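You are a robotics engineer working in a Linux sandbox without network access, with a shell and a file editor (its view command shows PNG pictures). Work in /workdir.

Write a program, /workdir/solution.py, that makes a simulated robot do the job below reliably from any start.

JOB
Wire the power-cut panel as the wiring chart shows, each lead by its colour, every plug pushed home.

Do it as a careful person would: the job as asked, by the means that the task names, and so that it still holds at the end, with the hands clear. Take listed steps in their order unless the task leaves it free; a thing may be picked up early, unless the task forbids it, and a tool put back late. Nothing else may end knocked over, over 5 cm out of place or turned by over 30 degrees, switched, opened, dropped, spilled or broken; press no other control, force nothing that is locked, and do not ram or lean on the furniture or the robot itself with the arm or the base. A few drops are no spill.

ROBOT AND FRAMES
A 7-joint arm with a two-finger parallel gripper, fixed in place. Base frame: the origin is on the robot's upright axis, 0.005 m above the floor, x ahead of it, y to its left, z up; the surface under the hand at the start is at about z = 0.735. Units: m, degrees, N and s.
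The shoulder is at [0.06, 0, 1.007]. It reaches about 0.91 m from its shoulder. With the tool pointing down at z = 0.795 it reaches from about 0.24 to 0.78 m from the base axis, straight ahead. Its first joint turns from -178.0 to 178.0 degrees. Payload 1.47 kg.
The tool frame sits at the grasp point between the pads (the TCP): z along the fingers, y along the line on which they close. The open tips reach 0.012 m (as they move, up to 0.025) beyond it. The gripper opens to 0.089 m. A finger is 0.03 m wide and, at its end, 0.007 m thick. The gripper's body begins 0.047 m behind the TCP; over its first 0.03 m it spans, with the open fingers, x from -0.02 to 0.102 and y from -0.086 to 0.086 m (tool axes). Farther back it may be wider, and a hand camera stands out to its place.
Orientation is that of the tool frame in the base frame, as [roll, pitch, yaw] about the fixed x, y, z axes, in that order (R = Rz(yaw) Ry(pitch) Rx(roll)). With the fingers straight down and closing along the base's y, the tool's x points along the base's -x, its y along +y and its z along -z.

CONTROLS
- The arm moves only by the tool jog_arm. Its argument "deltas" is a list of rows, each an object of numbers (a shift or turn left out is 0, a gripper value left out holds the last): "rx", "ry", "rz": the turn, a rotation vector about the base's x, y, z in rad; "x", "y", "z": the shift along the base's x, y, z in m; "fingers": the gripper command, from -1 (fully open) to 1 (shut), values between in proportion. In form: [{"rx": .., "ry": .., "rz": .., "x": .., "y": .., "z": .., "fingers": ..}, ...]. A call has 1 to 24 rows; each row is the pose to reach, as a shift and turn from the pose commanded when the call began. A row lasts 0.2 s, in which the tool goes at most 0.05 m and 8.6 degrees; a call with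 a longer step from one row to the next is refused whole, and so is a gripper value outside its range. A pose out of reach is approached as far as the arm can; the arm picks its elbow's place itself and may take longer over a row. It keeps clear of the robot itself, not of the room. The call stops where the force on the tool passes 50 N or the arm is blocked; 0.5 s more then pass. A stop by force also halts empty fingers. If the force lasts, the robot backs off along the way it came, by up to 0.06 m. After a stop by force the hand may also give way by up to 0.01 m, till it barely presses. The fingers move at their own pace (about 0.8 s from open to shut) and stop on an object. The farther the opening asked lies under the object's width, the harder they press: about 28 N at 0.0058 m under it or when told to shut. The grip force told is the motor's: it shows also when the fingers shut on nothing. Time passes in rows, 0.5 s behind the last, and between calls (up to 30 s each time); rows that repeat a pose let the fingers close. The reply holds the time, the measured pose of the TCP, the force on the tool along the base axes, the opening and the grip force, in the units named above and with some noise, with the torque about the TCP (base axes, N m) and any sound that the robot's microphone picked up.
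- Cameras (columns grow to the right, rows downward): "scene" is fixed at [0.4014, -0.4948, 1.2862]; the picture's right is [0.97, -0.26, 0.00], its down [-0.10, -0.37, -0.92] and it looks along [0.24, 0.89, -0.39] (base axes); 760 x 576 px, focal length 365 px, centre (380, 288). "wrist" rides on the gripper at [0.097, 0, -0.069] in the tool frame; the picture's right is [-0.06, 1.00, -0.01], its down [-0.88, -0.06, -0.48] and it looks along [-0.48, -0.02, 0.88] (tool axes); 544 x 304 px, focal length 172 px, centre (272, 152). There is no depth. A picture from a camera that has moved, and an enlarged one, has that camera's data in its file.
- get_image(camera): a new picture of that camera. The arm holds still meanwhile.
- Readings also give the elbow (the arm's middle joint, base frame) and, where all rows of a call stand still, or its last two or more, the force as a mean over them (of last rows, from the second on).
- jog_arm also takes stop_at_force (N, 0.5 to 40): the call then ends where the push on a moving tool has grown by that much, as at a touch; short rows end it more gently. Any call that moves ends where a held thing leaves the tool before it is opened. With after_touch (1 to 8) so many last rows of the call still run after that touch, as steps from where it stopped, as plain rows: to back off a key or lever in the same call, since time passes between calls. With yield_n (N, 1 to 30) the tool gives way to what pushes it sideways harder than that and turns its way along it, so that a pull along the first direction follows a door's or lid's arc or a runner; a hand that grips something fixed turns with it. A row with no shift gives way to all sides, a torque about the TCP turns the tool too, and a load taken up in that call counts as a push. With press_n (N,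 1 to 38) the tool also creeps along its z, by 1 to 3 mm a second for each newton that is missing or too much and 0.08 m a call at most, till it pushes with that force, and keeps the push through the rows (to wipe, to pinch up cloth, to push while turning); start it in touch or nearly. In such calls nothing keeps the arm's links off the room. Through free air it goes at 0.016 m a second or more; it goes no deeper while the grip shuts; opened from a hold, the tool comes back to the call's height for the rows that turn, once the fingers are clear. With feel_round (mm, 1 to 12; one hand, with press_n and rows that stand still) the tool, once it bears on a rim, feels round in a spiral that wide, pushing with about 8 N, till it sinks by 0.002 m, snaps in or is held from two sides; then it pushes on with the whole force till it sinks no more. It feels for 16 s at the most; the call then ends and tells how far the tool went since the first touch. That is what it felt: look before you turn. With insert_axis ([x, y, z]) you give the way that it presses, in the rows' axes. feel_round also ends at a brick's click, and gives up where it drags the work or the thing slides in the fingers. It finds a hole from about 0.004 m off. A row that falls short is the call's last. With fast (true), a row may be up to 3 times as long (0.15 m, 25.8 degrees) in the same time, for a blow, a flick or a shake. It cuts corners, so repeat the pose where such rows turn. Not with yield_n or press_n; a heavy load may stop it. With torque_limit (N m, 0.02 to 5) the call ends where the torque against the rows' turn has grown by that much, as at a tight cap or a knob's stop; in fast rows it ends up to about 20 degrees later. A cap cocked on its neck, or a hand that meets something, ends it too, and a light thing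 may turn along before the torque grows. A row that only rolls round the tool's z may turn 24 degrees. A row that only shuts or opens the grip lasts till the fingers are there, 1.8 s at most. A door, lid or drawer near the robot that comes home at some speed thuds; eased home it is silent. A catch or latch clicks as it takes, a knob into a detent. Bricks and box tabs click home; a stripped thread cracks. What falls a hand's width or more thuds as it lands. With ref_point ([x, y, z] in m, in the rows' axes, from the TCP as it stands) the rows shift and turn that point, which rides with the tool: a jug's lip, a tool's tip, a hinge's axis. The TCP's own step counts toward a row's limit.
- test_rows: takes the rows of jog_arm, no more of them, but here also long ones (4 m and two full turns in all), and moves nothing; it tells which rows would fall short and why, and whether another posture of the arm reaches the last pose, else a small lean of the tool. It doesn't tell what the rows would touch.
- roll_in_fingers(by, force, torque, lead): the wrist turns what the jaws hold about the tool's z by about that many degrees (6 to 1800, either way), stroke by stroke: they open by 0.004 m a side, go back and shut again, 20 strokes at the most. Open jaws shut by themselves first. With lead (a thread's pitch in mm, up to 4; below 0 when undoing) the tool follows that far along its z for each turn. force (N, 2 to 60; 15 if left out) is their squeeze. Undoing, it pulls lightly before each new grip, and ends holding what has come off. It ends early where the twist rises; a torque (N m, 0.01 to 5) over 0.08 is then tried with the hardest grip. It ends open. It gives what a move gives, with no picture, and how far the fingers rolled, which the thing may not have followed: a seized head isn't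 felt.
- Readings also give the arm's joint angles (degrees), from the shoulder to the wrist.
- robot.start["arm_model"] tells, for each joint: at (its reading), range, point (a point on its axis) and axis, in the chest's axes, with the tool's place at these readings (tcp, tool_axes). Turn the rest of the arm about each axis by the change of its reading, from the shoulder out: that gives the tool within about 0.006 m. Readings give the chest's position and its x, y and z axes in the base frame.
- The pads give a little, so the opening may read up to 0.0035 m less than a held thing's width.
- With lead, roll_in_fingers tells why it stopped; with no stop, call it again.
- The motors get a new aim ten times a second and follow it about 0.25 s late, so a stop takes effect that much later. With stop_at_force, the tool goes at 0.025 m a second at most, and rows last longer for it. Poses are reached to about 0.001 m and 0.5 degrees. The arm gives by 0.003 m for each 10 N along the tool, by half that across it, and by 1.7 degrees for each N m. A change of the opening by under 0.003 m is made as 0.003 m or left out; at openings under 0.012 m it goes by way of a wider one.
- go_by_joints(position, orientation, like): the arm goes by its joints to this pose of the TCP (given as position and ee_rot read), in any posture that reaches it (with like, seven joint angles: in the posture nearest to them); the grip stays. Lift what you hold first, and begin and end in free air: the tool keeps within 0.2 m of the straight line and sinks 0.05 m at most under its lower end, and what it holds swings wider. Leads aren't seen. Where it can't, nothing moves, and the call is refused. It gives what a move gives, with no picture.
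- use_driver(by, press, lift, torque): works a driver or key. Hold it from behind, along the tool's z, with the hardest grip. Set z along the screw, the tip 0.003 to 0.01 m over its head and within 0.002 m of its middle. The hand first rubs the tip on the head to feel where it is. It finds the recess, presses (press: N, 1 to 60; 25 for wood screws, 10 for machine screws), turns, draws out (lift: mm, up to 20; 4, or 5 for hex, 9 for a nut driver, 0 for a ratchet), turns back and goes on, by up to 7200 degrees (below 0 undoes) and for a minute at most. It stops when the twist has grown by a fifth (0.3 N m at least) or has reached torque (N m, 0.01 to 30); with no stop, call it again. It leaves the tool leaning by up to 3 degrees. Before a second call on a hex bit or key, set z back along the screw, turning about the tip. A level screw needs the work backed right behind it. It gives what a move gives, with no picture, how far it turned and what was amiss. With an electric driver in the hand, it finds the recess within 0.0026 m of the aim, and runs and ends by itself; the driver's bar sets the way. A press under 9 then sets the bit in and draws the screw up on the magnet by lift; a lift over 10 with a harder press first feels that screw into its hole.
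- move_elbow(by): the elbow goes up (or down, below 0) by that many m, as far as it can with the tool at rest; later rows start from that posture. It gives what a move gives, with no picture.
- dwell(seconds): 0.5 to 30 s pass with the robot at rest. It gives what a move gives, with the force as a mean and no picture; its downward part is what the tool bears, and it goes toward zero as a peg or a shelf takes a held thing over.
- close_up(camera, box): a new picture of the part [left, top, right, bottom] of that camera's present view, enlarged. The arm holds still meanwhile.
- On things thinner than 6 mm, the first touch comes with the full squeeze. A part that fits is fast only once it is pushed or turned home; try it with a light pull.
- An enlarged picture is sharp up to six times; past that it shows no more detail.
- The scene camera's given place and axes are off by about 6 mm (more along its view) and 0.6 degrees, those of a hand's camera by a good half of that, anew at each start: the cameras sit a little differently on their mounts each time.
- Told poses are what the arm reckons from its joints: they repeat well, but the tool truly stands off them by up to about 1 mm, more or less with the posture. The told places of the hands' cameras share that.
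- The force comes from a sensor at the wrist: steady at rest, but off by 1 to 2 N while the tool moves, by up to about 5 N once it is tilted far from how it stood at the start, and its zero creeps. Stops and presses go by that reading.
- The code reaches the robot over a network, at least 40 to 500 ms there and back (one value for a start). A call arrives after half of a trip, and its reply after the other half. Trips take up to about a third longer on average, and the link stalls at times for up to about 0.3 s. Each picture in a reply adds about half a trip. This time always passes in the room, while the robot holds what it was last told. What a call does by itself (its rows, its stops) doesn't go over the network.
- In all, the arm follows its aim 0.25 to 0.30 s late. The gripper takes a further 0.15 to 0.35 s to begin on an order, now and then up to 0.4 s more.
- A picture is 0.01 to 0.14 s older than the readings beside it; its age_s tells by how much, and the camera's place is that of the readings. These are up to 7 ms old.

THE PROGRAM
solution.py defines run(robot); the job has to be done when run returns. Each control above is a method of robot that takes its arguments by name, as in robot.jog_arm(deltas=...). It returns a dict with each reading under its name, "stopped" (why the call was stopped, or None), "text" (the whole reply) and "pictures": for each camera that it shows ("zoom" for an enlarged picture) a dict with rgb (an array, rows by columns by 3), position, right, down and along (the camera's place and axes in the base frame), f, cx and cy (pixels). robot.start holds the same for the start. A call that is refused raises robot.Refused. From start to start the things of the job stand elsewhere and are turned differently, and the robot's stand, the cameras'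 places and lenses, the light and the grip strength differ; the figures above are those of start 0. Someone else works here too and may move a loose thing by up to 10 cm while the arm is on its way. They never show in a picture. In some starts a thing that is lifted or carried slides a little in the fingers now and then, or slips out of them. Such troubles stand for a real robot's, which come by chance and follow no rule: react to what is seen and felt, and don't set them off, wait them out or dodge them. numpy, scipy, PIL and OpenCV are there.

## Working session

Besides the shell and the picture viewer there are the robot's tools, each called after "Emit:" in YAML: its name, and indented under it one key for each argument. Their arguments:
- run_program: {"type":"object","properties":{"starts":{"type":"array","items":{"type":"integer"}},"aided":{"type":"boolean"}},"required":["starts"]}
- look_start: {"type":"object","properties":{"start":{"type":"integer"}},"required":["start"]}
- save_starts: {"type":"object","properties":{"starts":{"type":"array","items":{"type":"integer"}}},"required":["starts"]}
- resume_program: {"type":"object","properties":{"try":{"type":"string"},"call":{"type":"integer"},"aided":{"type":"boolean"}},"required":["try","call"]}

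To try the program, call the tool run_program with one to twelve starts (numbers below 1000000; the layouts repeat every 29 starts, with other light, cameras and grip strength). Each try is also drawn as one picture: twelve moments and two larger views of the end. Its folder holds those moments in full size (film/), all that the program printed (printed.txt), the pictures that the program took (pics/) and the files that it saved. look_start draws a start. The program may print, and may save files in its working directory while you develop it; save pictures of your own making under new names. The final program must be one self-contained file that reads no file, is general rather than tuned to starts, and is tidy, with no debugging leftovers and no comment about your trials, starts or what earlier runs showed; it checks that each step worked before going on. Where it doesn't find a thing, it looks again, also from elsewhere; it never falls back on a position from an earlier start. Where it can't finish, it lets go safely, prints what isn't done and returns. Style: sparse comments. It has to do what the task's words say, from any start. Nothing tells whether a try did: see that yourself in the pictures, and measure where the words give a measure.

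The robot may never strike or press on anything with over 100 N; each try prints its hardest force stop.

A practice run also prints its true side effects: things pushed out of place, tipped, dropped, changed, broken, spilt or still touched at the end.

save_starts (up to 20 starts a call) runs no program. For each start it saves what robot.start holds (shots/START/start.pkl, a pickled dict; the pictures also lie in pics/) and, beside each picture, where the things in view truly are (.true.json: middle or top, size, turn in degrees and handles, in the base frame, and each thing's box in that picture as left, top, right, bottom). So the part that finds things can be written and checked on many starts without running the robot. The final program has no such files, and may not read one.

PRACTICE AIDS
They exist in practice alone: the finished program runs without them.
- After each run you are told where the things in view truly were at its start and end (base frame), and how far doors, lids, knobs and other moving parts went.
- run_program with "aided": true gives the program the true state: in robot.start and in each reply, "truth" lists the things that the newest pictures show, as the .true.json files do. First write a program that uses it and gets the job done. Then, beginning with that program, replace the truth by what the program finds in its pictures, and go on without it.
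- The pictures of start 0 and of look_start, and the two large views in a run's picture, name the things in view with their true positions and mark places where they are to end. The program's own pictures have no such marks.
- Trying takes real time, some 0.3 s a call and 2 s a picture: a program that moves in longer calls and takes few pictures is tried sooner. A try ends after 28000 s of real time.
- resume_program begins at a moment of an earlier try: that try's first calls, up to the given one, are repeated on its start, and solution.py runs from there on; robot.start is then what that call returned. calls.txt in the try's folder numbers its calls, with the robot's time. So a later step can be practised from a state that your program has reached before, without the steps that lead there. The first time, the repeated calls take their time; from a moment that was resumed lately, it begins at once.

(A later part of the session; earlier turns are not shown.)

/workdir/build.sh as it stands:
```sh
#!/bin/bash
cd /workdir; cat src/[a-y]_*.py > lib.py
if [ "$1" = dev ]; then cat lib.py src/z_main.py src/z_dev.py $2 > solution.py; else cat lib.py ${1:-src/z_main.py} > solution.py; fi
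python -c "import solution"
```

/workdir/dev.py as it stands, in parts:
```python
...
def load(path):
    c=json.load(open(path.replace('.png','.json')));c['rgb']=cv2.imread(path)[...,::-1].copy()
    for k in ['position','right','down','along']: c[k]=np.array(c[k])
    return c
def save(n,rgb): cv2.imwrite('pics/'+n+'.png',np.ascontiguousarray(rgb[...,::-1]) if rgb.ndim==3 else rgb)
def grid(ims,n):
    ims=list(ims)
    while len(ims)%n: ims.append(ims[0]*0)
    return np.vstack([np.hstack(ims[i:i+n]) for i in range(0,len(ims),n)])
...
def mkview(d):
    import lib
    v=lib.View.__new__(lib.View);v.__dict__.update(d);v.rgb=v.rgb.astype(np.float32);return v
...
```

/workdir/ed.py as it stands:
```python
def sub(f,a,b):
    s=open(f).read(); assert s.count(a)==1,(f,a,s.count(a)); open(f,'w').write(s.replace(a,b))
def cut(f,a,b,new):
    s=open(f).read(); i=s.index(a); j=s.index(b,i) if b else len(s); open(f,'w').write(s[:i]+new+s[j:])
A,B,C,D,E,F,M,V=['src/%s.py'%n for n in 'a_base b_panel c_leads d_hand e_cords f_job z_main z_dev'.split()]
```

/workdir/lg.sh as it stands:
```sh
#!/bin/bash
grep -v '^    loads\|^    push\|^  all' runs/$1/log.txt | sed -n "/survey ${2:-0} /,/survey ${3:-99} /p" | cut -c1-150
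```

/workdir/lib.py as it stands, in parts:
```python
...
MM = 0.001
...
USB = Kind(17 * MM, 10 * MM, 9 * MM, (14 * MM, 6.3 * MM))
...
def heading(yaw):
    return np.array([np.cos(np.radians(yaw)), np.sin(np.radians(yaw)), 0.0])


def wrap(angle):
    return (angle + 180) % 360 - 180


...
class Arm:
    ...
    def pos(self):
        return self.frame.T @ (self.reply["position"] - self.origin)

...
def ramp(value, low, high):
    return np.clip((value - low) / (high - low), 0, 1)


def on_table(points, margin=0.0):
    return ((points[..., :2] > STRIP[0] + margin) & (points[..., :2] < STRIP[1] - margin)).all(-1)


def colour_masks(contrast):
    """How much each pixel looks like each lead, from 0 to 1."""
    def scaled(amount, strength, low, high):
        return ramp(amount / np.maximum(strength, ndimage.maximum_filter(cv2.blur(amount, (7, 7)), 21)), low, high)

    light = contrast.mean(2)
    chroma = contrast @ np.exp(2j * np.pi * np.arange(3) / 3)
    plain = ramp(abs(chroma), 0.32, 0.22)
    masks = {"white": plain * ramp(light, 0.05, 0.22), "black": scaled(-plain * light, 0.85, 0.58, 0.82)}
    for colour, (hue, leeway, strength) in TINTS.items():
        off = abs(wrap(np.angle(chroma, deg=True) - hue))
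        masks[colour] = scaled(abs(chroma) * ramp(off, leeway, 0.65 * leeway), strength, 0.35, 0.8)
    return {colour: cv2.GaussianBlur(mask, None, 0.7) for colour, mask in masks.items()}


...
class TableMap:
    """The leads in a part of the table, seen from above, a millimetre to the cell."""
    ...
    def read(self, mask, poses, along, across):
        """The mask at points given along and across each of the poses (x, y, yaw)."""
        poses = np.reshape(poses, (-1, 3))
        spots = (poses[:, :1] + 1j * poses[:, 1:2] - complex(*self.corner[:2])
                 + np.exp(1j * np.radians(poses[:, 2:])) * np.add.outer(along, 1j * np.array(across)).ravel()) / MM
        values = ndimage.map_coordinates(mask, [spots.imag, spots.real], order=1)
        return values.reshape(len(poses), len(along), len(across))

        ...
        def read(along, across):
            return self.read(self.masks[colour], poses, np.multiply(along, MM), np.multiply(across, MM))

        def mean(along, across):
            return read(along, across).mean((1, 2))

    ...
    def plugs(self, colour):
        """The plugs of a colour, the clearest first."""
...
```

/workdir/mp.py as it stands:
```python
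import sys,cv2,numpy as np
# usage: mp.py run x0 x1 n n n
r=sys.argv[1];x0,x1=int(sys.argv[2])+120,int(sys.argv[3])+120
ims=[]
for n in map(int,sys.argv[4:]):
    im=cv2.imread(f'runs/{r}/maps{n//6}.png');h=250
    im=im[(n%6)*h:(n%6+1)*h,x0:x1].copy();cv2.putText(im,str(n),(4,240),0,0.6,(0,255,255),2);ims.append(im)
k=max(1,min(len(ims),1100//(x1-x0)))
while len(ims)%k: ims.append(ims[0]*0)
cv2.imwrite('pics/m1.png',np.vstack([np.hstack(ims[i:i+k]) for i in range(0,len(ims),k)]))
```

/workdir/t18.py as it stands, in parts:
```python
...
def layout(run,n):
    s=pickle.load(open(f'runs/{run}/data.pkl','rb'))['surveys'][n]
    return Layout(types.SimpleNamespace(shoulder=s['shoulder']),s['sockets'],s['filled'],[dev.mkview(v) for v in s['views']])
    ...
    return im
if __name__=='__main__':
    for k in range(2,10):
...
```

View /workdir/pics/m1.png

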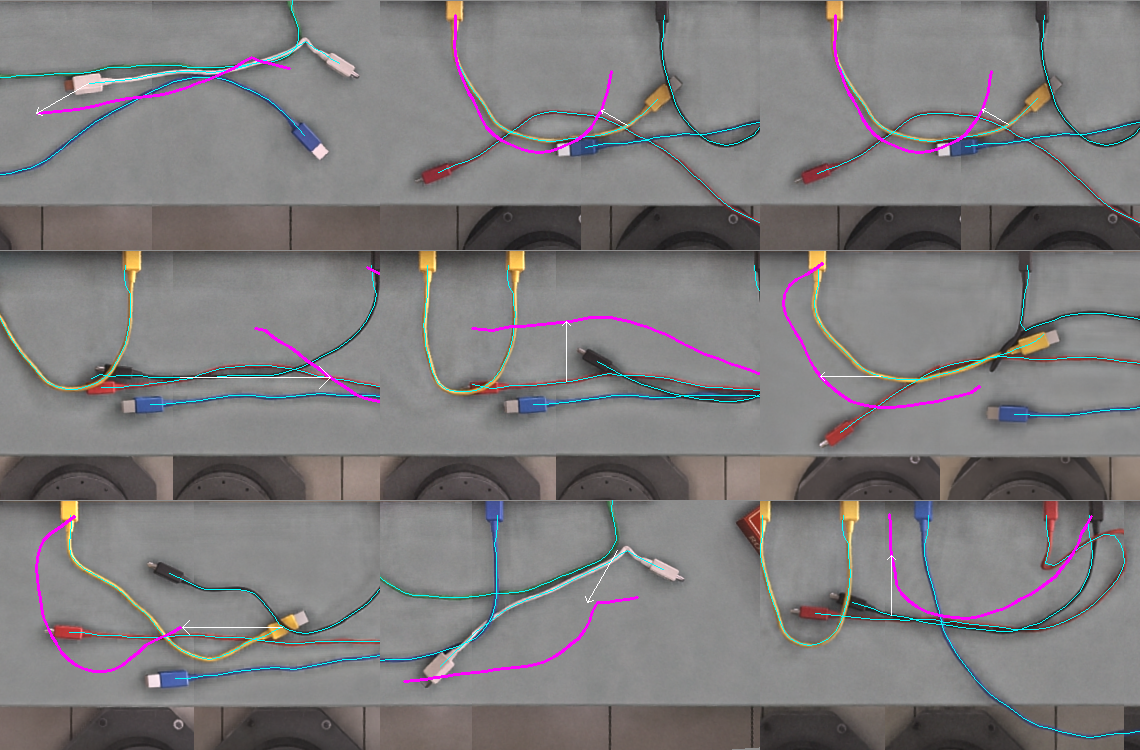

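Emit:
run_program:
  starts: [59,71,35,37,38,39,40,41,43,44,45,46]

```text
start 59: the program ran to its end; ended at 1340 s after 859 calls; force stops 0; side effects: none; picture: runs/032_start59/film.png
truly, at the start (base frame, m): red lead middle [0.485, 0.016, 0.749]; red plug middle [0.349, 0.245, 0.752], turned 34.0 degrees; red plug middle [0.618, -0.213, 0.752], turned -143.0 degrees; black lead middle [0.427, 0.183, 0.749]; black plug middle [0.322, 0.304, 0.752], turned 49.0 degrees; black plug middle [0.526, 0.055, 0.752], turned -140.0 degrees; yellow lead middle [0.43, 0.233, 0.749]; yellow plug middle [0.393, 0.376, 0.752], turned 19.0 degrees; yellow plug middle [0.527, 0.134, 0.752], turned -110.0 degrees; blue lead middle [0.537, -0.073, 0.749]; blue plug middle [0.36, 0.19, 0.752], turned 36.0 degrees; blue plug middle [0.72, -0.333, 0.752], turned -145.0 degrees; white lead middle [0.671, -0.177, 0.749]; white plug middle [0.589, -0.077, 0.751], turned 70.0 degrees; white plug middle [0.729, -0.301, 0.752], turned -157.0 degrees; green lead middle [0.719, -0.173, 0.75]
truly, at the end (base frame, m): red lead middle [0.392, 0.189, 0.759]; red plug middle [0.397, 0.393, 0.78], turned -57.0 degrees; red plug middle [0.575, 0.111, 0.781], turned -58.0 degrees; black lead middle [0.495, 0.081, 0.764]; black plug middle [0.535, 0.174, 0.78], turned -58.0 degrees; black plug middle [0.599, 0.075, 0.78], turned -58.0 degrees; yellow lead middle [0.376, 0.276, 0.765]; yellow plug middle [0.426, 0.352, 0.78], turned -58.0 degrees; yellow plug middle [0.468, 0.283, 0.78], turned -57.0 degrees; blue lead middle [0.521, -0.036, 0.757]; blue plug middle [0.514, 0.211, 0.78], turned -57.0 degrees; blue plug middle [0.744, -0.154, 0.78], turned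 -58.0 degrees; white lead middle [0.671, -0.177, 0.749]; white plug middle [0.589, -0.077, 0.751], turned 69.0 degrees; white plug middle [0.728, -0.301, 0.752], turned -157.0 degrees; green lead middle [0.699, -0.184, 0.757]
Stopped, as it took too many tries. Not plugged in: battery USB, phone POWER.
greL~ 1 whiR whiR 2 3 blaL~ whiR 4 5 6 redL~ 7 8 9 whiR whiR whiL whiL whiR whiL whiL whiR whiL whiL whiR whiR whiL whiL whiR whiR whiL whiL whiR whiR whiL whiL whiR whiR whiL whiL whiR whiR whiL whiL whiR whiR whiL whiL whiR whiR whiL whiL whiR whiR whiL whiL whiR whiR whiL

start 71: the program ran to its end; ended at 1383 s after 650 calls; force stops 0; side effects: none; picture: runs/032_start71/film.png
truly, at the start (base frame, m): red lead middle [0.483, 0.188, 0.751]; red plug middle [0.273, 0.326, 0.754], turned 78.0 degrees; red plug middle [0.585, -0.035, 0.754], turned -174.0 degrees; black lead middle [0.494, 0.244, 0.751]; black plug middle [0.435, 0.389, 0.754], turned 14.0 degrees; black plug middle [0.601, 0.131, 0.754], turned -131.0 degrees; yellow lead middle [0.396, 0.29, 0.753]; yellow plug middle [0.316, 0.419, 0.755], turned 38.0 degrees; yellow plug middle [0.46, 0.151, 0.755], turned -148.0 degrees; blue lead middle [0.575, -0.042, 0.751]; blue plug middle [0.386, 0.2, 0.755], turned 26.0 degrees; blue plug middle [0.735, -0.274, 0.755], turned 167.0 degrees; white lead middle [0.747, -0.162, 0.757]; white plug middle [0.657, -0.061, 0.757], turned 42.0 degrees; white plug middle [0.814, -0.259, 0.754], turned -83.0 degrees; green lead middle [0.727, -0.119, 0.752]
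truly, at the end (base frame, m): red lead middle [0.408, 0.233, 0.761]; red plug middle [0.404, 0.441, 0.782], turned -56.0 degrees; red plug middle [0.59, 0.164, 0.783], turned -56.0 degrees; black lead middle [0.512, 0.129, 0.768]; black plug middle [0.548, 0.226, 0.783], turned -56.0 degrees; black plug middle [0.614, 0.128, 0.782], turned -56.0 degrees; yellow lead middle [0.385, 0.32, 0.77]; yellow plug middle [0.433, 0.4, 0.782], turned -56.0 degrees; yellow plug middle [0.478, 0.333, 0.783], turned -56.0 degrees; blue lead middle [0.547, 0.009, 0.761]; blue plug middle [0.526, 0.263, 0.782], turned -56.0 degrees; blue plug middle [0.766, -0.096, 0.783], turned -56.0 degrees; white lead middle [0.653, -0.04, 0.779]; white plug middle [0.662, 0.056, 0.783], turned -56.0 degrees; white plug middle [0.734, -0.05, 0.783], turned 20.0 degrees; green lead middle [0.711, -0.128, 0.761]
All leads are wired as the chart shows, and every plug is home.
1 2 blaL~ 3 4 blaL~ whiL whiL~ whiLr 5 whiLr 6 whiLr 7 whiL~ whiLr whiR~ whiR~ whiLr 8 9 10 11

start 35: the program ran to its end; ended at 879 s after 446 calls; force stops 0; side effects: none; picture: runs/032_start35/film.png
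truly, at the start (base frame, m): red lead middle [0.436, 0.17, 0.751]; red plug middle [0.294, 0.395, 0.754], turned 32.0 degrees; red plug middle [0.579, -0.055, 0.754], turned -148.0 degrees; black lead middle [0.409, 0.346, 0.751]; black plug middle [0.356, 0.496, 0.754], turned 20.0 degrees; black plug middle [0.473, 0.201, 0.754], turned -162.0 degrees; yellow lead middle [0.343, 0.388, 0.751]; yellow plug middle [0.269, 0.509, 0.755], turned 57.0 degrees; yellow plug middle [0.407, 0.251, 0.755], turned -149.0 degrees; blue lead middle [0.477, 0.024, 0.751]; blue plug middle [0.289, 0.28, 0.755], turned 35.0 degrees; blue plug middle [0.678, -0.209, 0.755], turned -107.0 degrees; white lead middle [0.581, -0.016, 0.751]; white plug middle [0.5, 0.091, 0.753], turned 38.0 degrees; white plug middle [0.629, -0.137, 0.754], turned -180.0 degrees; green lead middle [0.637, -0.019, 0.752]
truly, at the end (base frame, m): red lead middle [0.327, 0.327, 0.762]; red plug middle [0.33, 0.534, 0.782], turned -57.0 degrees; red plug middle [0.506, 0.251, 0.782], turned -59.0 degrees; black lead middle [0.428, 0.216, 0.766]; black plug middle [0.466, 0.315, 0.782], turned -58.0 degrees; black plug middle [0.528, 0.214, 0.782], turned -58.0 degrees; yellow lead middle [0.307, 0.418, 0.77]; yellow plug middle [0.358, 0.493, 0.782], turned -58.0 degrees; yellow plug middle [0.401, 0.424, 0.783], turned -58.0 degrees; blue lead middle [0.453, 0.1, 0.759]; blue plug middle [0.446, 0.352, 0.782], turned -58.0 degrees; blue plug middle [0.673, -0.015, 0.782], turned -59.0 degrees; white lead middle [0.547, 0.054, 0.772]; white plug middle [0.574, 0.141, 0.782], turned -58.0 degrees; white plug middle [0.642, 0.031, 0.782], turned -58.0 degrees; green lead middle [0.625, -0.043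, 0.759]
All leads are wired as the chart shows, and every plug is home.
1 2 greL~ 3 4 redL~ 5 yelR~ 6 7 8 9 10 11

start 37: the program ran to its end; ended at 947 s after 442 calls; force stops 0; side effects: none; picture: runs/032_start37/film.png
truly, at the start (base frame, m): red lead middle [0.322, 0.397, 0.734]; red plug middle [0.105, 0.499, 0.737], turned 101.0 degrees; red plug middle [0.524, 0.233, 0.737], turned -124.0 degrees; black lead middle [0.327, 0.509, 0.734]; black plug middle [0.212, 0.601, 0.737], turned 49.0 degrees; black plug middle [0.458, 0.429, 0.737], turned -131.0 degrees; yellow lead middle [0.213, 0.546, 0.734]; yellow plug middle [0.108, 0.659, 0.738], turned 39.0 degrees; yellow plug middle [0.326, 0.443, 0.738], turned -133.0 degrees; blue lead middle [0.486, 0.315, 0.734]; blue plug middle [0.213, 0.471, 0.738], turned 53.0 degrees; blue plug middle [0.779, 0.202, 0.738], turned -131.0 degrees; white lead middle [0.662, 0.25, 0.736]; white plug middle [0.561, 0.325, 0.736], turned 70.0 degrees; white plug middle [0.72, 0.131, 0.737], turned -162.0 degrees; green lead middle [0.634, 0.32, 0.735]
truly, at the end (base frame, m): red lead middle [0.201, 0.48, 0.744]; red plug middle [0.119, 0.667, 0.765], turned -32.0 degrees; red plug middle [0.4, 0.487, 0.765], turned -33.0 degrees; black lead middle [0.333, 0.434, 0.747]; black plug middle [0.337, 0.527, 0.765], turned -33.0 degrees; black plug middle [0.436, 0.463, 0.765], turned -33.0 degrees; yellow lead middle [0.152, 0.547, 0.753]; yellow plug middle [0.162, 0.641, 0.765], turned -33.0 degrees; yellow plug middle [0.23, 0.598, 0.766], turned -33.0 degrees; blue lead middle [0.434, 0.324, 0.743]; blue plug middle [0.302, 0.552, 0.765], turned -32.0 degrees; blue plug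 middle [0.666, 0.319, 0.765], turned -33.0 degrees; white lead middle [0.528, 0.321, 0.762]; white plug middle [0.509, 0.417, 0.765], turned -33.0 degrees; white plug middle [0.617, 0.347, 0.766], turned -33.0 degrees; green lead middle [0.629, 0.269, 0.743]
All leads are wired as the chart shows, and every plug is home.
yelL~ 1 2 3 greL~ 4 blaR~ 5 6 7 8 9 10 11

start 38: the program ran to its end; ended at 924 s after 459 calls; force stops 0; side effects: none; picture: runs/032_start38/film.png
truly, at the start (base frame, m): red lead middle [0.332, 0.446, 0.754]; red plug middle [0.146, 0.583, 0.754], turned 64.0 degrees; red plug middle [0.469, 0.239, 0.754], turned -125.0 degrees; black lead middle [0.308, 0.469, 0.751]; black plug middle [0.203, 0.59, 0.754], turned 38.0 degrees; black plug middle [0.423, 0.357, 0.754], turned -128.0 degrees; yellow lead middle [0.279, 0.552, 0.751]; yellow plug middle [0.167, 0.651, 0.754], turned 60.0 degrees; yellow plug middle [0.406, 0.476, 0.754], turned -108.0 degrees; blue lead middle [0.383, 0.354, 0.75]; blue plug middle [0.13, 0.512, 0.754], turned 93.0 degrees; blue plug middle [0.634, 0.175, 0.754], turned -133.0 degrees; white lead middle [0.613, 0.254, 0.752]; white plug middle [0.498, 0.321, 0.753], turned 54.0 degrees; white plug middle [0.743, 0.231, 0.754], turned -88.0 degrees; green lead middle [0.652, 0.262, 0.752]
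truly, at the end (base frame, m): red lead middle [0.235, 0.486, 0.761]; red plug middle [0.163, 0.677, 0.782], turned -36.0 degrees; red plug middle [0.432, 0.478, 0.782], turned -37.0 degrees; black lead middle [0.366, 0.423, 0.765]; black plug middle [0.372, 0.523, 0.782], turned -37.0 degrees; black plug middle [0.467, 0.453, 0.782], turned -36.0 degrees; yellow lead middle [0.2, 0.551, 0.769]; yellow plug middle [0.205, 0.649, 0.782], turned -36.0 degrees; yellow plug middle [0.27, 0.601, 0.782], turned -36.0 degrees; blue lead middle [0.435, 0.322, 0.759]; blue plug middle [0.338, 0.551, 0.782], turned -36.0 degrees; blue plug middle [0.685, 0.293, 0.782], turned -37.0 degrees; white lead middle [0.547, 0.307, 0.769]; white plug middle [0.535, 0.401, 0.782], turned -37.0 degrees; white plug middle [0.639, 0.324, 0.782], turned -36.0 degrees; green lead middle [0.643, 0.244, 0.759]
All leads are wired as the chart shows, and every plug is home.
1 blaL~ 2 bluL~ 3 bluL~ 4 greL~ 5 6 7 8 9 10 11

start 39: the program ran to its end; ended at 1189 s after 512 calls; force stops 0; side effects: none; picture: runs/032_start39/film.png
truly, at the start (base frame, m): red lead middle [0.354, 0.335, 0.742]; red plug middle [0.121, 0.466, 0.745], turned 61.0 degrees; red plug middle [0.586, 0.204, 0.745], turned -119.0 degrees; black lead middle [0.399, 0.421, 0.742]; black plug middle [0.288, 0.536, 0.745], turned 44.0 degrees; black plug middle [0.511, 0.316, 0.745], turned -155.0 degrees; yellow lead middle [0.265, 0.451, 0.742]; yellow plug middle [0.121, 0.496, 0.746], turned 74.0 degrees; yellow plug middle [0.393, 0.37, 0.746], turned -134.0 degrees; blue lead middle [0.478, 0.23, 0.742]; blue plug middle [0.257, 0.431, 0.746], turned 15.0 degrees; blue plug middle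 [0.755, 0.077, 0.746], turned -119.0 degrees; white lead middle [0.731, 0.121, 0.742]; white plug middle [0.636, 0.203, 0.744], turned 23.0 degrees; white plug middle [0.859, 0.097, 0.745], turned -101.0 degrees; green lead middle [0.728, 0.221, 0.743]
truly, at the end (base frame, m): red lead middle [0.282, 0.403, 0.752]; red plug middle [0.197, 0.592, 0.773], turned -32.0 degrees; red plug middle [0.478, 0.411, 0.773], turned -33.0 degrees; black lead middle [0.427, 0.346, 0.756]; black plug middle [0.415, 0.452, 0.773], turned -33.0 degrees; black plug middle [0.514, 0.388, 0.773], turned -33.0 degrees; yellow lead middle [0.23, 0.473, 0.762]; yellow plug middle [0.24, 0.566, 0.773], turned -33.0 degrees; yellow plug middle [0.308, 0.522, 0.774], turned -32.0 degrees; blue lead middle [0.497, 0.251, 0.751]; blue plug middle [0.38, 0.476, 0.774], turned -31.0 degrees; blue plug middle [0.744, 0.244, 0.773], turned -33.0 degrees; white lead middle [0.601, 0.251, 0.762]; white plug middle [0.587, 0.342, 0.773], turned -33.0 degrees; white plug middle [0.695, 0.272, 0.773], turned -33.0 degrees; green lead middle [0.728, 0.208, 0.751]
All leads are wired as the chart shows, and every plug is home.
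greL~ yelL~ 1 2 blaL~ blaL~ yelR~ 3 4 5 6 7 bluL~ 8 9 10 11

start 40: the program ran to its end; ended at 818 s after 396 calls; force stops 0; side effects: none; picture: runs/032_start40/film.png
truly, at the start (base frame, m): red lead middle [0.285, 0.333, 0.75]; red plug middle [0.054, 0.432, 0.753], turned 31.0 degrees; red plug middle [0.509, 0.202, 0.753], turned -121.0 degrees; black lead middle [0.296, 0.431, 0.75]; black plug middle [0.172, 0.532, 0.753], turned 58.0 degrees; black plug middle [0.416, 0.324, 0.753], turned -119.0 degrees; yellow lead middle [0.154, 0.433, 0.75]; yellow plug middle [0.055, 0.538, 0.754], turned 35.0 degrees; yellow plug middle [0.274, 0.417, 0.754], turned -71.0 degrees; blue lead middle [0.486, 0.195, 0.75]; blue plug middle [0.209, 0.352, 0.754], turned 63.0 degrees; blue plug middle [0.763, 0.038, 0.754], turned -120.0 degrees; white lead middle [0.633, 0.127, 0.752]; white plug middle [0.561, 0.234, 0.752], turned 22.0 degrees; white plug middle [0.748, 0.097, 0.754], turned -77.0 degrees; green lead middle [0.662, 0.229, 0.751]
truly, at the end (base frame, m): red lead middle [0.21, 0.393, 0.761]; red plug middle [0.119, 0.579, 0.781], turned -31.0 degrees; red plug middle [0.405, 0.407, 0.781], turned -31.0 degrees; black lead middle [0.347, 0.344, 0.767]; black plug middle [0.341, 0.445, 0.782], turned -31.0 degrees; black plug middle [0.442, 0.385, 0.781], turned -31.0 degrees; yellow lead middle [0.168, 0.458, 0.771]; yellow plug middle [0.163, 0.556, 0.781], turned -31.0 degrees; yellow plug middle [0.232, 0.513, 0.782], turned -31.0 degrees; blue lead middle [0.428, 0.248, 0.758]; blue plug middle [0.305, 0.469, 0.781], turned -31.0 degrees; blue plug middle [0.675, 0.246, 0.781], turned -32.0 degrees; white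 lead middle [0.536, 0.247, 0.774]; white plug middle [0.516, 0.34, 0.781], turned -31.0 degrees; white plug middle [0.626, 0.274, 0.781], turned -31.0 degrees; green lead middle [0.643, 0.2, 0.756]
All leads are wired as the chart shows, and every plug is home.
greL~ 1 2 3 4 5 6 7 8 9 10 11

start 41: the program ran to its end; ended at 3505 s after 1505 calls; force stops 0; side effects: none; picture: runs/032_start41/film.png
truly, at the start (base frame, m): red lead middle [0.569, 0.078, 0.746]; red plug middle [0.371, 0.249, 0.75], turned 47.0 degrees; black lead middle [0.463, 0.239, 0.746]; black plug middle [0.367, 0.367, 0.75], turned 30.0 degrees; black plug middle [0.591, 0.146, 0.75], turned -117.0 degrees; yellow lead middle [0.45, 0.227, 0.75]; yellow plug middle [0.35, 0.322, 0.751], turned 45.0 degrees; yellow plug middle [0.527, 0.098, 0.75], turned -153.0 degrees; blue lead middle [0.469, 0.028, 0.746]; blue plug middle [0.305, 0.293, 0.75], turned 17.0 degrees; blue plug middle [0.655, -0.196, 0.75], turned -85.0 degrees; white lead middle [0.716, -0.167, 0.747]; white plug middle [0.633, -0.08, 0.749], turned 32.0 degrees; white plug middle [0.739, -0.284, 0.75], turned 157.0 degrees; green lead middle [0.725, -0.094, 0.749]; green plug middle [0.643, 0.083, 0.75], turned 24.0 degrees
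truly, at the end (base frame, m): red lead middle [0.395, 0.232, 0.756]; red plug middle [0.38, 0.44, 0.777], turned -54.0 degrees; red plug middle [0.577, 0.171, 0.777], turned -54.0 degrees; black lead middle [0.501, 0.132, 0.762]; black plug middle [0.533, 0.231, 0.777], turned -54.0 degrees; black plug middle [0.603, 0.136, 0.777], turned -54.0 degrees; yellow lead middle [0.375, 0.314, 0.762]; yellow plug middle [0.411, 0.401, 0.778], turned -55.0 degrees; yellow plug middle [0.458, 0.335, 0.777], turned -53.0 degrees; blue lead middle [0.357, 0.162, 0.605]; blue plug middle [0.504, 0.264, 0.778], turned -56.0 degrees; blue plug middle [0.332, 0.139, 0.308], turned 109.0 degrees; white lead middle [0.637, -0.023, 0.765]; white plug middle [0.653, 0.067, 0.777], turned -55.0 degrees; white plug middle [0.73, -0.037, 0.778], turned -54.0 degrees; green lead middle [0.712, -0.117, 0.753]
Stopped, as it took too many tries. Not plugged in: phone LAN.
1 2 3 greL~ blaR~ blaL~ redR~ blaR~ 4 blaL~ 5 6 redR~ 7 8 bluR~ 9 bluR~ 10 bluR~ bluR~ bluR~ bluR~ bluR~ bluR~ bluR~ bluR~ bluR~ bluR~ bluR~ bluR~ bluR~ bluR~ bluR~ bluRt~ bluR~ bluR~ bluR~ bluR~ bluR~ bluR~ bluR~ bluR~ bluR~ bluRt~ bluR~ bluR~ bluR~ bluR~ bluR~ bluR~ bluR~ bluRt~ bluR~ bluR~ bluR~ bluR~ bluR~ bluR~ bluRt~

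start 43: the program ran to its end; ended at 2997 s after 1447 calls; force stops 0; side effects: none; picture: runs/032_start43/film.png
truly, at the start (base frame, m): red lead middle [0.331, 0.275, 0.75]; red plug middle [0.196, 0.498, 0.754], turned 43.0 degrees; red plug middle [0.47, 0.061, 0.754], turned -122.0 degrees; black lead middle [0.329, 0.416, 0.751]; black plug middle [0.256, 0.556, 0.754], turned 23.0 degrees; black plug middle [0.423, 0.293, 0.754], turned -159.0 degrees; yellow lead middle [0.304, 0.379, 0.751]; yellow plug middle [0.221, 0.508, 0.754], turned 33.0 degrees; yellow plug middle [0.386, 0.249, 0.754], turned -147.0 degrees; blue lead middle [0.292, 0.266, 0.75]; blue plug middle [0.098, 0.48, 0.754], turned 59.0 degrees; blue plug middle [0.441, 0.019, 0.754], turned -117.0 degrees; white lead middle [0.549, 0.06, 0.752]; white plug middle [0.45, 0.152, 0.753], turned 40.0 degrees; white plug middle [0.665, -0.012, 0.754], turned -119.0 degrees; green lead middle [0.608, 0.002, 0.752]
truly, at the end (base frame, m): red lead middle [0.261, 0.363, 0.761]; red plug middle [0.252, 0.566, 0.782], turned -53.0 degrees; red plug middle [0.449, 0.297, 0.782], turned -54.0 degrees; black lead middle [0.376, 0.256, 0.766]; black plug middle [0.404, 0.357, 0.782], turned -53.0 degrees; black plug middle [0.474, 0.262, 0.782], turned -54.0 degrees; yellow lead middle [0.241, 0.443, 0.766]; yellow plug middle [0.282, 0.527, 0.782], turned -54.0 degrees; yellow plug middle [0.331, 0.462, 0.782], turned -53.0 degrees; blue lead middle [0.498, -0.07, 0.622]; blue plug middle [0.633, 0.042, 0.783], turned -52.0 degrees; white lead middle [0.507, 0.101, 0.775]; white plug middle [0.526, 0.193, 0.782], turned -54.0 degrees; white plug middle [0.603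, 0.09, 0.782], turned -54.0 degrees; green lead middle [0.599, 0.01, 0.759]; green plug middle [0.55, 0.158, 0.782], turned -54.0 degrees
Stopped, as it took too many tries. Not plugged in: router LAN 2.
1 greL~ 2 3 yelL~ blaL~ 4 5 6 blaR~ 7 bluL~ bluL~ bluL~ 8 blaL~ 9 10 bluL~ bluL~ bluL~ bluL~ bluL~ bluL~ bluL~ bluL~ bluL~ bluL~ bluL~ bluL~ bluL~ bluL~ bluL~ bluLt~ bluL~ bluL~ bluL~ bluL~ bluL~ bluL~ bluL~ bluL~ bluL~ bluL~ bluL~ bluL~ bluL~ bluL~ bluL~ bluL~ bluL~ bluL~ bluL~ bluL~ bluL~ bluL~ bluL~ bluL~ bluL~ bluL~

start 44: the program ran to its end; ended at 1097 s after 530 calls; force stops 0; side effects: none; picture: runs/032_start44/film.png
truly, at the start (base frame, m): red lead middle [0.449, 0.239, 0.744]; red plug middle [0.26, 0.426, 0.748], turned 44.0 degrees; red plug middle [0.607, 0.029, 0.748], turned -157.0 degrees; black lead middle [0.388, 0.358, 0.745]; black plug middle [0.314, 0.487, 0.748], turned 3.0 degrees; black plug middle [0.525, 0.291, 0.748], turned -110.0 degrees; yellow lead middle [0.328, 0.341, 0.747]; yellow plug middle [0.202, 0.42, 0.749], turned 71.0 degrees; yellow plug middle [0.461, 0.266, 0.749], turned -117.0 degrees; blue lead middle [0.497, 0.109, 0.744]; blue plug middle [0.281, 0.344, 0.749], turned 43.0 degrees; blue plug middle [0.712, -0.126, 0.749], turned -138.0 degrees; white lead middle [0.667, 0.084, 0.746]; white plug middle [0.577, 0.166, 0.747], turned 70.0 degrees; white plug middle [0.715, -0.04, 0.748], turned -161.0 degrees; green lead middle [0.728, 0.051, 0.746]
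truly, at the end (base frame, m): red lead middle [0.325, 0.333, 0.756]; red plug middle [0.281, 0.536, 0.776], turned -45.0 degrees; red plug middle [0.518, 0.3, 0.776], turned -45.0 degrees; black lead middle [0.45, 0.249, 0.76]; black plug middle [0.465, 0.353, 0.776], turned -45.0 degrees; black plug middle [0.548, 0.269, 0.776], turned -45.0 degrees; yellow lead middle [0.286, 0.416, 0.764]; yellow plug middle [0.317, 0.501, 0.776], turned -46.0 degrees; yellow plug middle [0.375, 0.444, 0.776], turned -44.0 degrees; blue lead middle [0.503, 0.14, 0.753]; blue plug middle [0.436, 0.384, 0.776], turned -45.0 degrees; blue plug middle [0.742, 0.08, 0.776], turned -45.0 degrees; white lead middle [0.614, 0.111, 0.767]; white plug middle [0.61, 0.209, 0.776], turned -45.0 degrees; white plug middle [0.701, 0.118, 0.776], turned -45.0 degrees; green lead middle [0.702, 0.04, 0.752]
All leads are wired as the chart shows, and every plug is home.
1 2 blaR~ 3 redL~ 4 5 greL~ 6 7 8 blaLt~ blaL~ 9 bluL~ 10 bluLD 11

start 45: the program ran to its end; ended at 748 s after 398 calls; force stops 0; side effects: none; picture: runs/032_start45/film.png
truly, at the start (base frame, m): red lead middle [0.384, 0.172, 0.736]; red plug middle [0.274, 0.394, 0.74], turned -21.0 degrees; red plug middle [0.502, -0.062, 0.74], turned -152.0 degrees; black lead middle [0.405, 0.304, 0.737]; black plug middle [0.348, 0.453, 0.74], turned 13.0 degrees; black plug middle [0.504, 0.18, 0.74], turned -131.0 degrees; yellow lead middle [0.353, 0.336, 0.737]; yellow plug middle [0.287, 0.475, 0.741], turned 26.0 degrees; yellow plug middle [0.42, 0.198, 0.741], turned -154.0 degrees; blue lead middle [0.561, 0.032, 0.737]; blue plug middle [0.431, 0.3, 0.741], turned 72.0 degrees; blue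 plug middle [0.688, -0.234, 0.741], turned -106.0 degrees; white lead middle [0.578, -0.048, 0.737]; white plug middle [0.503, 0.066, 0.739], turned 34.0 degrees; white plug middle [0.654, -0.161, 0.74], turned -146.0 degrees; green lead middle [0.627, -0.07, 0.739]
truly, at the end (base frame, m): red lead middle [0.332, 0.308, 0.747]; red plug middle [0.339, 0.516, 0.768], turned -59.0 degrees; red plug middle [0.51, 0.23, 0.768], turned -59.0 degrees; black lead middle [0.426, 0.21, 0.754]; black plug middle [0.472, 0.294, 0.768], turned -59.0 degrees; black plug middle [0.533, 0.193, 0.768], turned -56.0 degrees; yellow lead middle [0.315, 0.396, 0.755]; yellow plug middle [0.366, 0.474, 0.768], turned -59.0 degrees; yellow plug middle [0.407, 0.405, 0.768], turned -59.0 degrees; blue lead middle [0.505, 0.098, 0.748]; blue plug middle [0.451, 0.332, 0.768], turned -59.0 degrees; blue plug middle [0.674, -0.038, 0.768], turned -59.0 degrees; white lead middle [0.55, 0.03, 0.755]; white plug middle [0.577, 0.119, 0.768], turned -60.0 degrees; white plug middle [0.643, 0.008, 0.768], turned -59.0 degrees; green lead middle [0.627, -0.062, 0.744]
All leads are wired as the chart shows, and every plug is home.
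1 2 3 4 5 6 7 8 9 bluL~ 10 11

start 46: the program ran to its end; ended at 927 s after 449 calls; force stops 0; side effects: none; picture: runs/032_start46/film.png
truly, at the start (base frame, m): red lead middle [0.438, 0.083, 0.737]; red plug middle [0.295, 0.306, 0.741], turned 39.0 degrees; red plug middle [0.588, -0.134, 0.741], turned -141.0 degrees; black lead middle [0.469, 0.231, 0.738]; black plug middle [0.404, 0.374, 0.741], turned 14.0 degrees; black plug middle [0.558, 0.101, 0.741], turned -137.0 degrees; yellow lead middle [0.427, 0.242, 0.738]; yellow plug middle [0.369, 0.381, 0.741], turned 7.0 degrees; yellow plug middle [0.502, 0.109, 0.741], turned -147.0 degrees; blue lead middle [0.559, -0.077, 0.738]; blue plug middle [0.354, 0.165, 0.741], turned 39.0 degrees; blue plug middle [0.754, -0.328, 0.741], turned -142.0 degrees; white lead middle [0.62, -0.07, 0.74]; white plug middle [0.531, 0.032, 0.74], turned 47.0 degrees; white plug middle [0.709, -0.172, 0.741], turned -127.0 degrees; green lead middle [0.701, -0.183, 0.739]
truly, at the end (base frame, m): red lead middle [0.392, 0.194, 0.748]; red plug middle [0.399, 0.398, 0.769], turned -58.0 degrees; red plug middle [0.576, 0.115, 0.769], turned -58.0 degrees; black lead middle [0.501, 0.079, 0.752]; black plug middle [0.536, 0.179, 0.768], turned -58.0 degrees; black plug middle [0.6, 0.079, 0.769], turned -58.0 degrees; yellow lead middle [0.381, 0.273, 0.756]; yellow plug middle [0.427, 0.357, 0.769], turned -58.0 degrees; yellow plug middle [0.47, 0.288, 0.769], turned -58.0 degrees; blue lead middle [0.532, -0.04, 0.746]; blue plug middle [0.515, 0.216, 0.769], turned -57.0 degrees; blue plug middle [0.746, -0.149, 0.769], turned -58.0 degrees; white lead middle [0.623, -0.088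, 0.761]; white plug middle [0.645, 0.006, 0.769], turned -58.0 degrees; white plug middle [0.713, -0.103, 0.769], turned -58.0 degrees; green lead middle [0.702, -0.181, 0.745]
All leads are wired as the chart shows, and every plug is home.
blaR~ 1 greL~ 2 3 4 5 6 yelR~ 7 8 9 10 11
```

```bash
cd /workdir && cp -r src src_032; ./lg.sh 032_start59 2 4; ./lg.sh 032_start59 17 19; grep '^  all' runs/032_start59/log.txt | sed -n '1p;18p' | cut -c1-400; python mp.py 032_start59 -120 910 0 17; ls runs/032_start59/pics | head -30 | tr '\n' ' '
```

```text
--- survey 2 call 95 whiR:1.3 yelR greL blaL:1.4 yelL:1.1 bluR:0.4 redL:1.6 whiL bluL redR
wire whiR white12(544,-78,21;0.00) 
  clear: NONE
  not worth 0
--- survey 3 call 105 whiR:1.3 yelR greL blaL:1.4 yelL:1.1 bluL:0.3 redL:1.3 bluR redR whiL
wire whiR white12(537,-80,29;0.00) 
  clear: NONE
  not worth 0
--- survey 4 call 115 greL whiR:0.9 whiL:1.1 yelR blaL:1.4 yelL:1.1 bluR:0.4 redL:1.6 bluL redR
--- survey 17 call 427 whiL whiR:1.2
wire whiL white17(503,-102,218;0.65) 
  clear: NONE
  not worth 0
--- survey 18 call 437 whiR:1.4 whiL
wire whiL white17(503,-103,218;0.65) 
  clear: NONE
  not worth 0
--- survey 19 call 447 whiR:0.4 whiL
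  all red12(100,-134,182;0.73) red12(634,-150,5;0.80) black12(35,-126,197;0.71) black12(357,-85,9;0.80) yellow15(14,-27,166;0.72) yellow15(290,-43,39;0.83) blue15(155,-154,182;0.75) blue15(787,-128,0;0.82) white17(503,-103,218;0.64) white12(493,-109,224;0.00) green12(476,-86,238;0.77) {'red': 55, 'black': 33, 'yellow': 31, 'blue': 64, 'white': 8, 'green': 40} [48.2, -37.3, 2.3, 140.1, -3.6, 64.1, 
  all white17(503,-102,218;0.65) white12(495,-111,225;0.00) {'red': 54, 'black': 32, 'yellow': 31, 'blue': 64, 'white': 8, 'green': 40} [54.4, -33.9, 3.0, 137.9, -4.8, 63.6, 26.3]
000_scene.json 000_scene.png 000_wrist.json 000_wrist.png 003_wrist.json 003_wrist.png 007_zoom.json 007_zoom.png 009_zoom.json 009_zoom.png 011_zoom.json 011_zoom.png 014_zoom.json 014_zoom.png 016_zoom.json 016_zoom.png 018_zoom.json 018_zoom.png 021_zoom.json 021_zoom.png 023_zoom.json 023_zoom.png 025_zoom.json 025_zoom.png 028_zoom.json 028_zoom.png 030_zoom.json 030_zoom.png 032_zoom.json 032_zoom.png 
```

View /workdir/pics/m1.png

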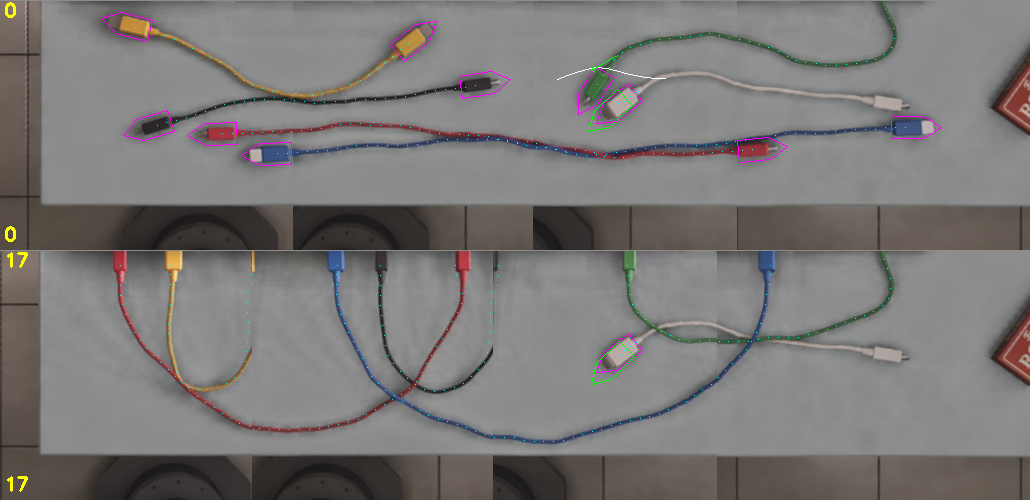

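```bash
cd /workdir && cat > t26.py <<'EOF'
from t18 import *
rows=[];ims=[]
for f in sorted(glob.glob('runs/0[123][0235]_*/data.pkl')):
    r=f.split('/')[1]
    if r[:3] not in ('015','020','023','030','032'): continue
    try: L=layout(r,0)
    except Exception as e: continue
    T=L.table;light=T.contrast.mean(2);chroma=T.contrast@np.exp(2j*np.pi*np.arange(3)/3)
    p=L.loose['battery USB']
    g=lambda m:T.read(m,[*p.pos[:2],p.yaw],np.arange(-10,11)*MM,np.arange(-3,4)*MM).mean()
    bare=(ndimage.distance_transform_edt(np.linalg.norm(T.contrast,axis=2)<0.2)>10)&on_table(T.points,.015)
    rows.append((g(light),r,complex(g(chroma.real),g(chroma.imag)),np.percentile(light[bare],[50,99,99.99]),p.score,L.loose['phone POWER'].score,len(L.paths['white'])))
for l,r,c,b,*s in sorted(rows,key=lambda a:a[0])[:14]: print(r,'%.2f'%l,'%.2f %.0f'%(abs(c),np.angle(c,deg=True)),b.round(3),np.round(s,2))
print(len(rows),np.percentile([r[0] for r in rows],[25,50,75,100]), np.percentile([abs(r[2]) for r in rows],[0,25,50,75,100]), np.percentile([np.angle(r[2],deg=True) for r in rows],[0,25,50,75,100]))
EOF
python t26.py; python - <<'EOF'
import pickle,dev,cv2
d=pickle.load(open('/workdir/runs/032_start59/data.pkl','rb'))
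dev.save('m1',dev.grid([cv2.resize(v['rgb'],(544,304)) for v in (d['surveys'][0]['views'][0],d['close'][-1][2])],2))
EOF
```

```text
030_start32 -0.06 0.09 16 [0.006 0.05  0.088] [ 0.    0.81 30.  ]
023_start24 0.02 0.02 -10 [0.005 0.042 0.089] [0 0 8]
032_start59 0.20 0.10 13 [0.006 0.042 0.074] [0.64 0.   8.  ]
023_start27 0.26 0.06 -27 [0.005 0.045 0.066] [ 0.82  0.   29.  ]
030_start48 0.26 0.10 8 [0.008 0.056 0.08 ] [ 0.8   0.75 28.  ]
020_start13 0.28 0.09 25 [0.007 0.043 0.064] [ 0.85  0.84 28.  ]
015_start6 0.28 0.05 -51 [0.007 0.052 0.089] [ 0.86  0.78 28.  ]
030_start29 0.29 0.08 10 [0.006 0.052 0.087] [ 0.83  0.76 28.  ]
030_start36 0.29 0.09 -5 [0.006 0.045 0.082] [ 0.82  0.81 28.  ]
032_start40 0.30 0.07 -8 [0.007 0.056 0.083] [ 0.81  0.68 28.  ]
015_start7 0.33 0.08 0 [0.005 0.043 0.097] [ 0.79  0.81 28.  ]
023_start22 0.34 0.08 11 [0.006 0.047 0.081] [ 0.93  0.84 28.  ]
023_start19 0.34 0.09 8 [0.008 0.062 0.095] [ 0.86  0.82 28.  ]
023_start25 0.34 0.09 10 [0.009 0.054 0.082] [ 0.87  0.77 28.  ]
48 [0.3372 0.4123 0.4888 0.6174] [0.015  0.0662 0.0794 0.0935 0.1583] [-51.3789   3.0819   9.4508  15.529   27.3611]
```

View /workdir/pics/m1.png

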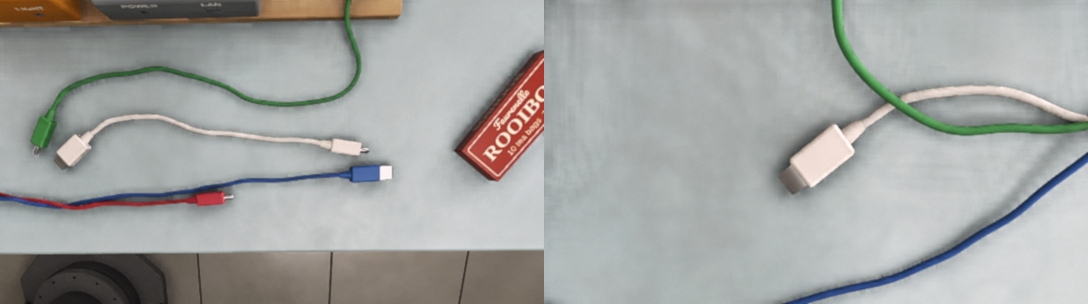

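```bash
cd /workdir && cat > t27.py <<'EOF'
from t18 import *
ims=[]
def cands(C):
    light=C.mean(2);chroma=C@np.exp(2j*np.pi*np.arange(3)/3);plain=ramp(abs(chroma),.32,.22)
    warm=(chroma*np.exp(-.17j)).real
    hat=cv2.morphologyEx(light.astype(np.float32),cv2.MORPH_TOPHAT,cv2.getStructuringElement(cv2.MORPH_ELLIPSE,(25,25)))
    return [np.clip(np.exp(C)*140/255,0,1),ramp(light,-.1,.3),ramp(warm,-.05,.15),ramp(hat,0,.6)]
for r,n,k in (('023_start24',0,None),('032_start59',0,None),('032_start59',0,-1),('023_start27',0,None)):
    d=pickle.load(open(f'runs/{r}/data.pkl','rb'))
    if k is None: C=layout(r,n).table.contrast[40:230,580:930]
    else:
        _,s,v=d['close'][k];C=TableMap([dev.mkview(v)],s-[.1,.095,0],s+[.25,.095,0]).contrast[:190,:350]
    for m in cands(C):
        m=m if m.ndim==3 else np.dstack([m]*3);ims.append(cv2.resize((m[::-1]*255).astype(np.uint8),(290,157),interpolation=cv2.INTER_AREA))
dev.save('m1',dev.grid(ims,4))
EOF
python t27.py; cat runs/023_start24/printed.txt
```

```text
All leads are wired as the chart shows, and every plug is home.
1 2 redL~ 3 yelR~ 4 5 6 redR~ 7 whiR~ 8 9 greL~ 10 11
```

View /workdir/pics/m1.png

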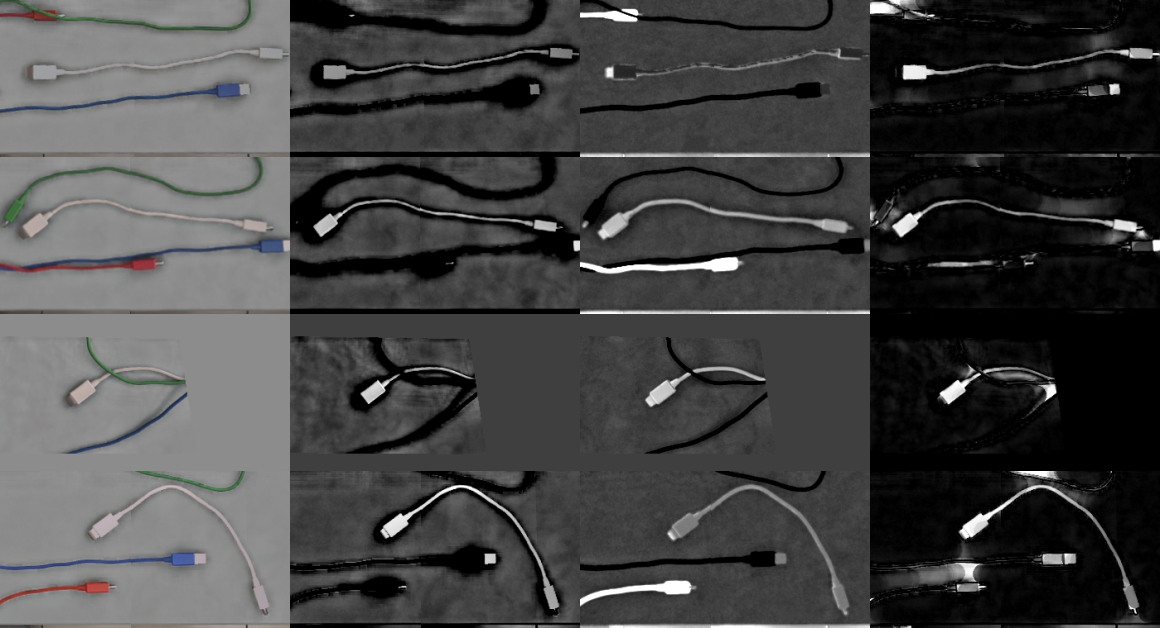

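```bash
cd /workdir && cp lib.py lib_old.py && cat > p.py <<'EOF'
from ed import *
sub(C,'''    masks = {"white": plain * ramp(light, 0.05, 0.22), "black": scaled(-plain * light, 0.85, 0.58, 0.82)}
''','''    # On a bright table the white lead stands out only by its warmer tone and the shade round it.
    raised = cv2.morphologyEx(light, cv2.MORPH_TOPHAT, cv2.getStructuringElement(cv2.MORPH_ELLIPSE, (25, 25)))
    masks = {"white": scaled(plain * (light + chroma.real / 2), 0.14, 0.12, 0.6) * ramp(raised, 0.12, 0.26),
             "black": scaled(-plain * light, 0.85, 0.58, 0.82)}
''')
EOF
python p.py; ./build.sh dev; cat > t28.py <<'EOF'
from t18 import *
import lib_old
from multiprocessing import Pool
def one(f):
    ims=[];sc=[];ln=[]
    d=pickle.load(open(f,'rb'))
    items=[([dev.mkview(v)],s-.08,s+.08) for n,s,v in d['close'][:25]]+[([dev.mkview(v) for v in s['views']],(-0.12, -0.25), (0.91, 0)) for s in d['surveys'][:12:4]]
    for it in items:
        T=TableMap(*it);O=lib_old.TableMap(*it);c='white'
        a,b=O.plugs(c),T.plugs(c)
        same=lambda p,q:np.linalg.norm(p.pos-q.pos)<.003 and abs(wrap(p.yaw-q.yaw))<12 and p.width==q.width
        sc+=[(p.score,q.score,1000*np.linalg.norm(p.pos-q.pos)) for p in a for q in b if same(p,q)]
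        for tag,u,v in (('old',a,b),('new',b,a)):
            for p in u:
                if p.score>.52 and not any(same(p,q) and q.score>.52 for q in v) and (len(it[0])>1 or np.linalg.norm(p.pos[:2]-it[1][:2]-.08)<.04) and not(p.pos[1]>-.025 and abs(p.yaw%180-90)<30):
                    im=cv2.resize(cv2.getRectSubPix(np.clip(np.exp(T.contrast)*140,0,255).astype(np.uint8),(80,80),tuple(((p.pos-T.corner)[:2]*1000).astype(float)))[::-1],(100,100))
                    cv2.arrowedLine(im,(50,50),tuple((50+30*heading(-p.yaw)[:2]).astype(int).tolist()),(255,0,255),1);cv2.putText(im,'%s %s %d %.2f'%(f.split('start')[1][:2],tag,p.width*1000+.5,p.score),(0,10),0,.35,(255,255,0));ims.append(im)
    return ims[:6],sc
if __name__=='__main__':
    cv2.setNumThreads(1)
    R=Pool(4).map(one,sorted(glob.glob('runs/0[23][023]_*/data.pkl')))
    ims=sum((r[0] for r in R),[]);sc=sum((r[1] for r in R),[])
    print(len(sc),len(ims),np.percentile(sc,[1,5,50,95],axis=0))
    dev.save('m1',dev.grid(ims[:66],11))
EOF
nproc; time python t28.py
```

```text
2
423 10 [[0.468  0.4695 0.    ]
 [0.5169 0.5573 0.    ]
 [0.8414 0.8553 0.    ]
 [0.9149 0.9094 0.5   ]]
real	1m11.397s
user	2m14.934s
sys	0m3.869s
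```

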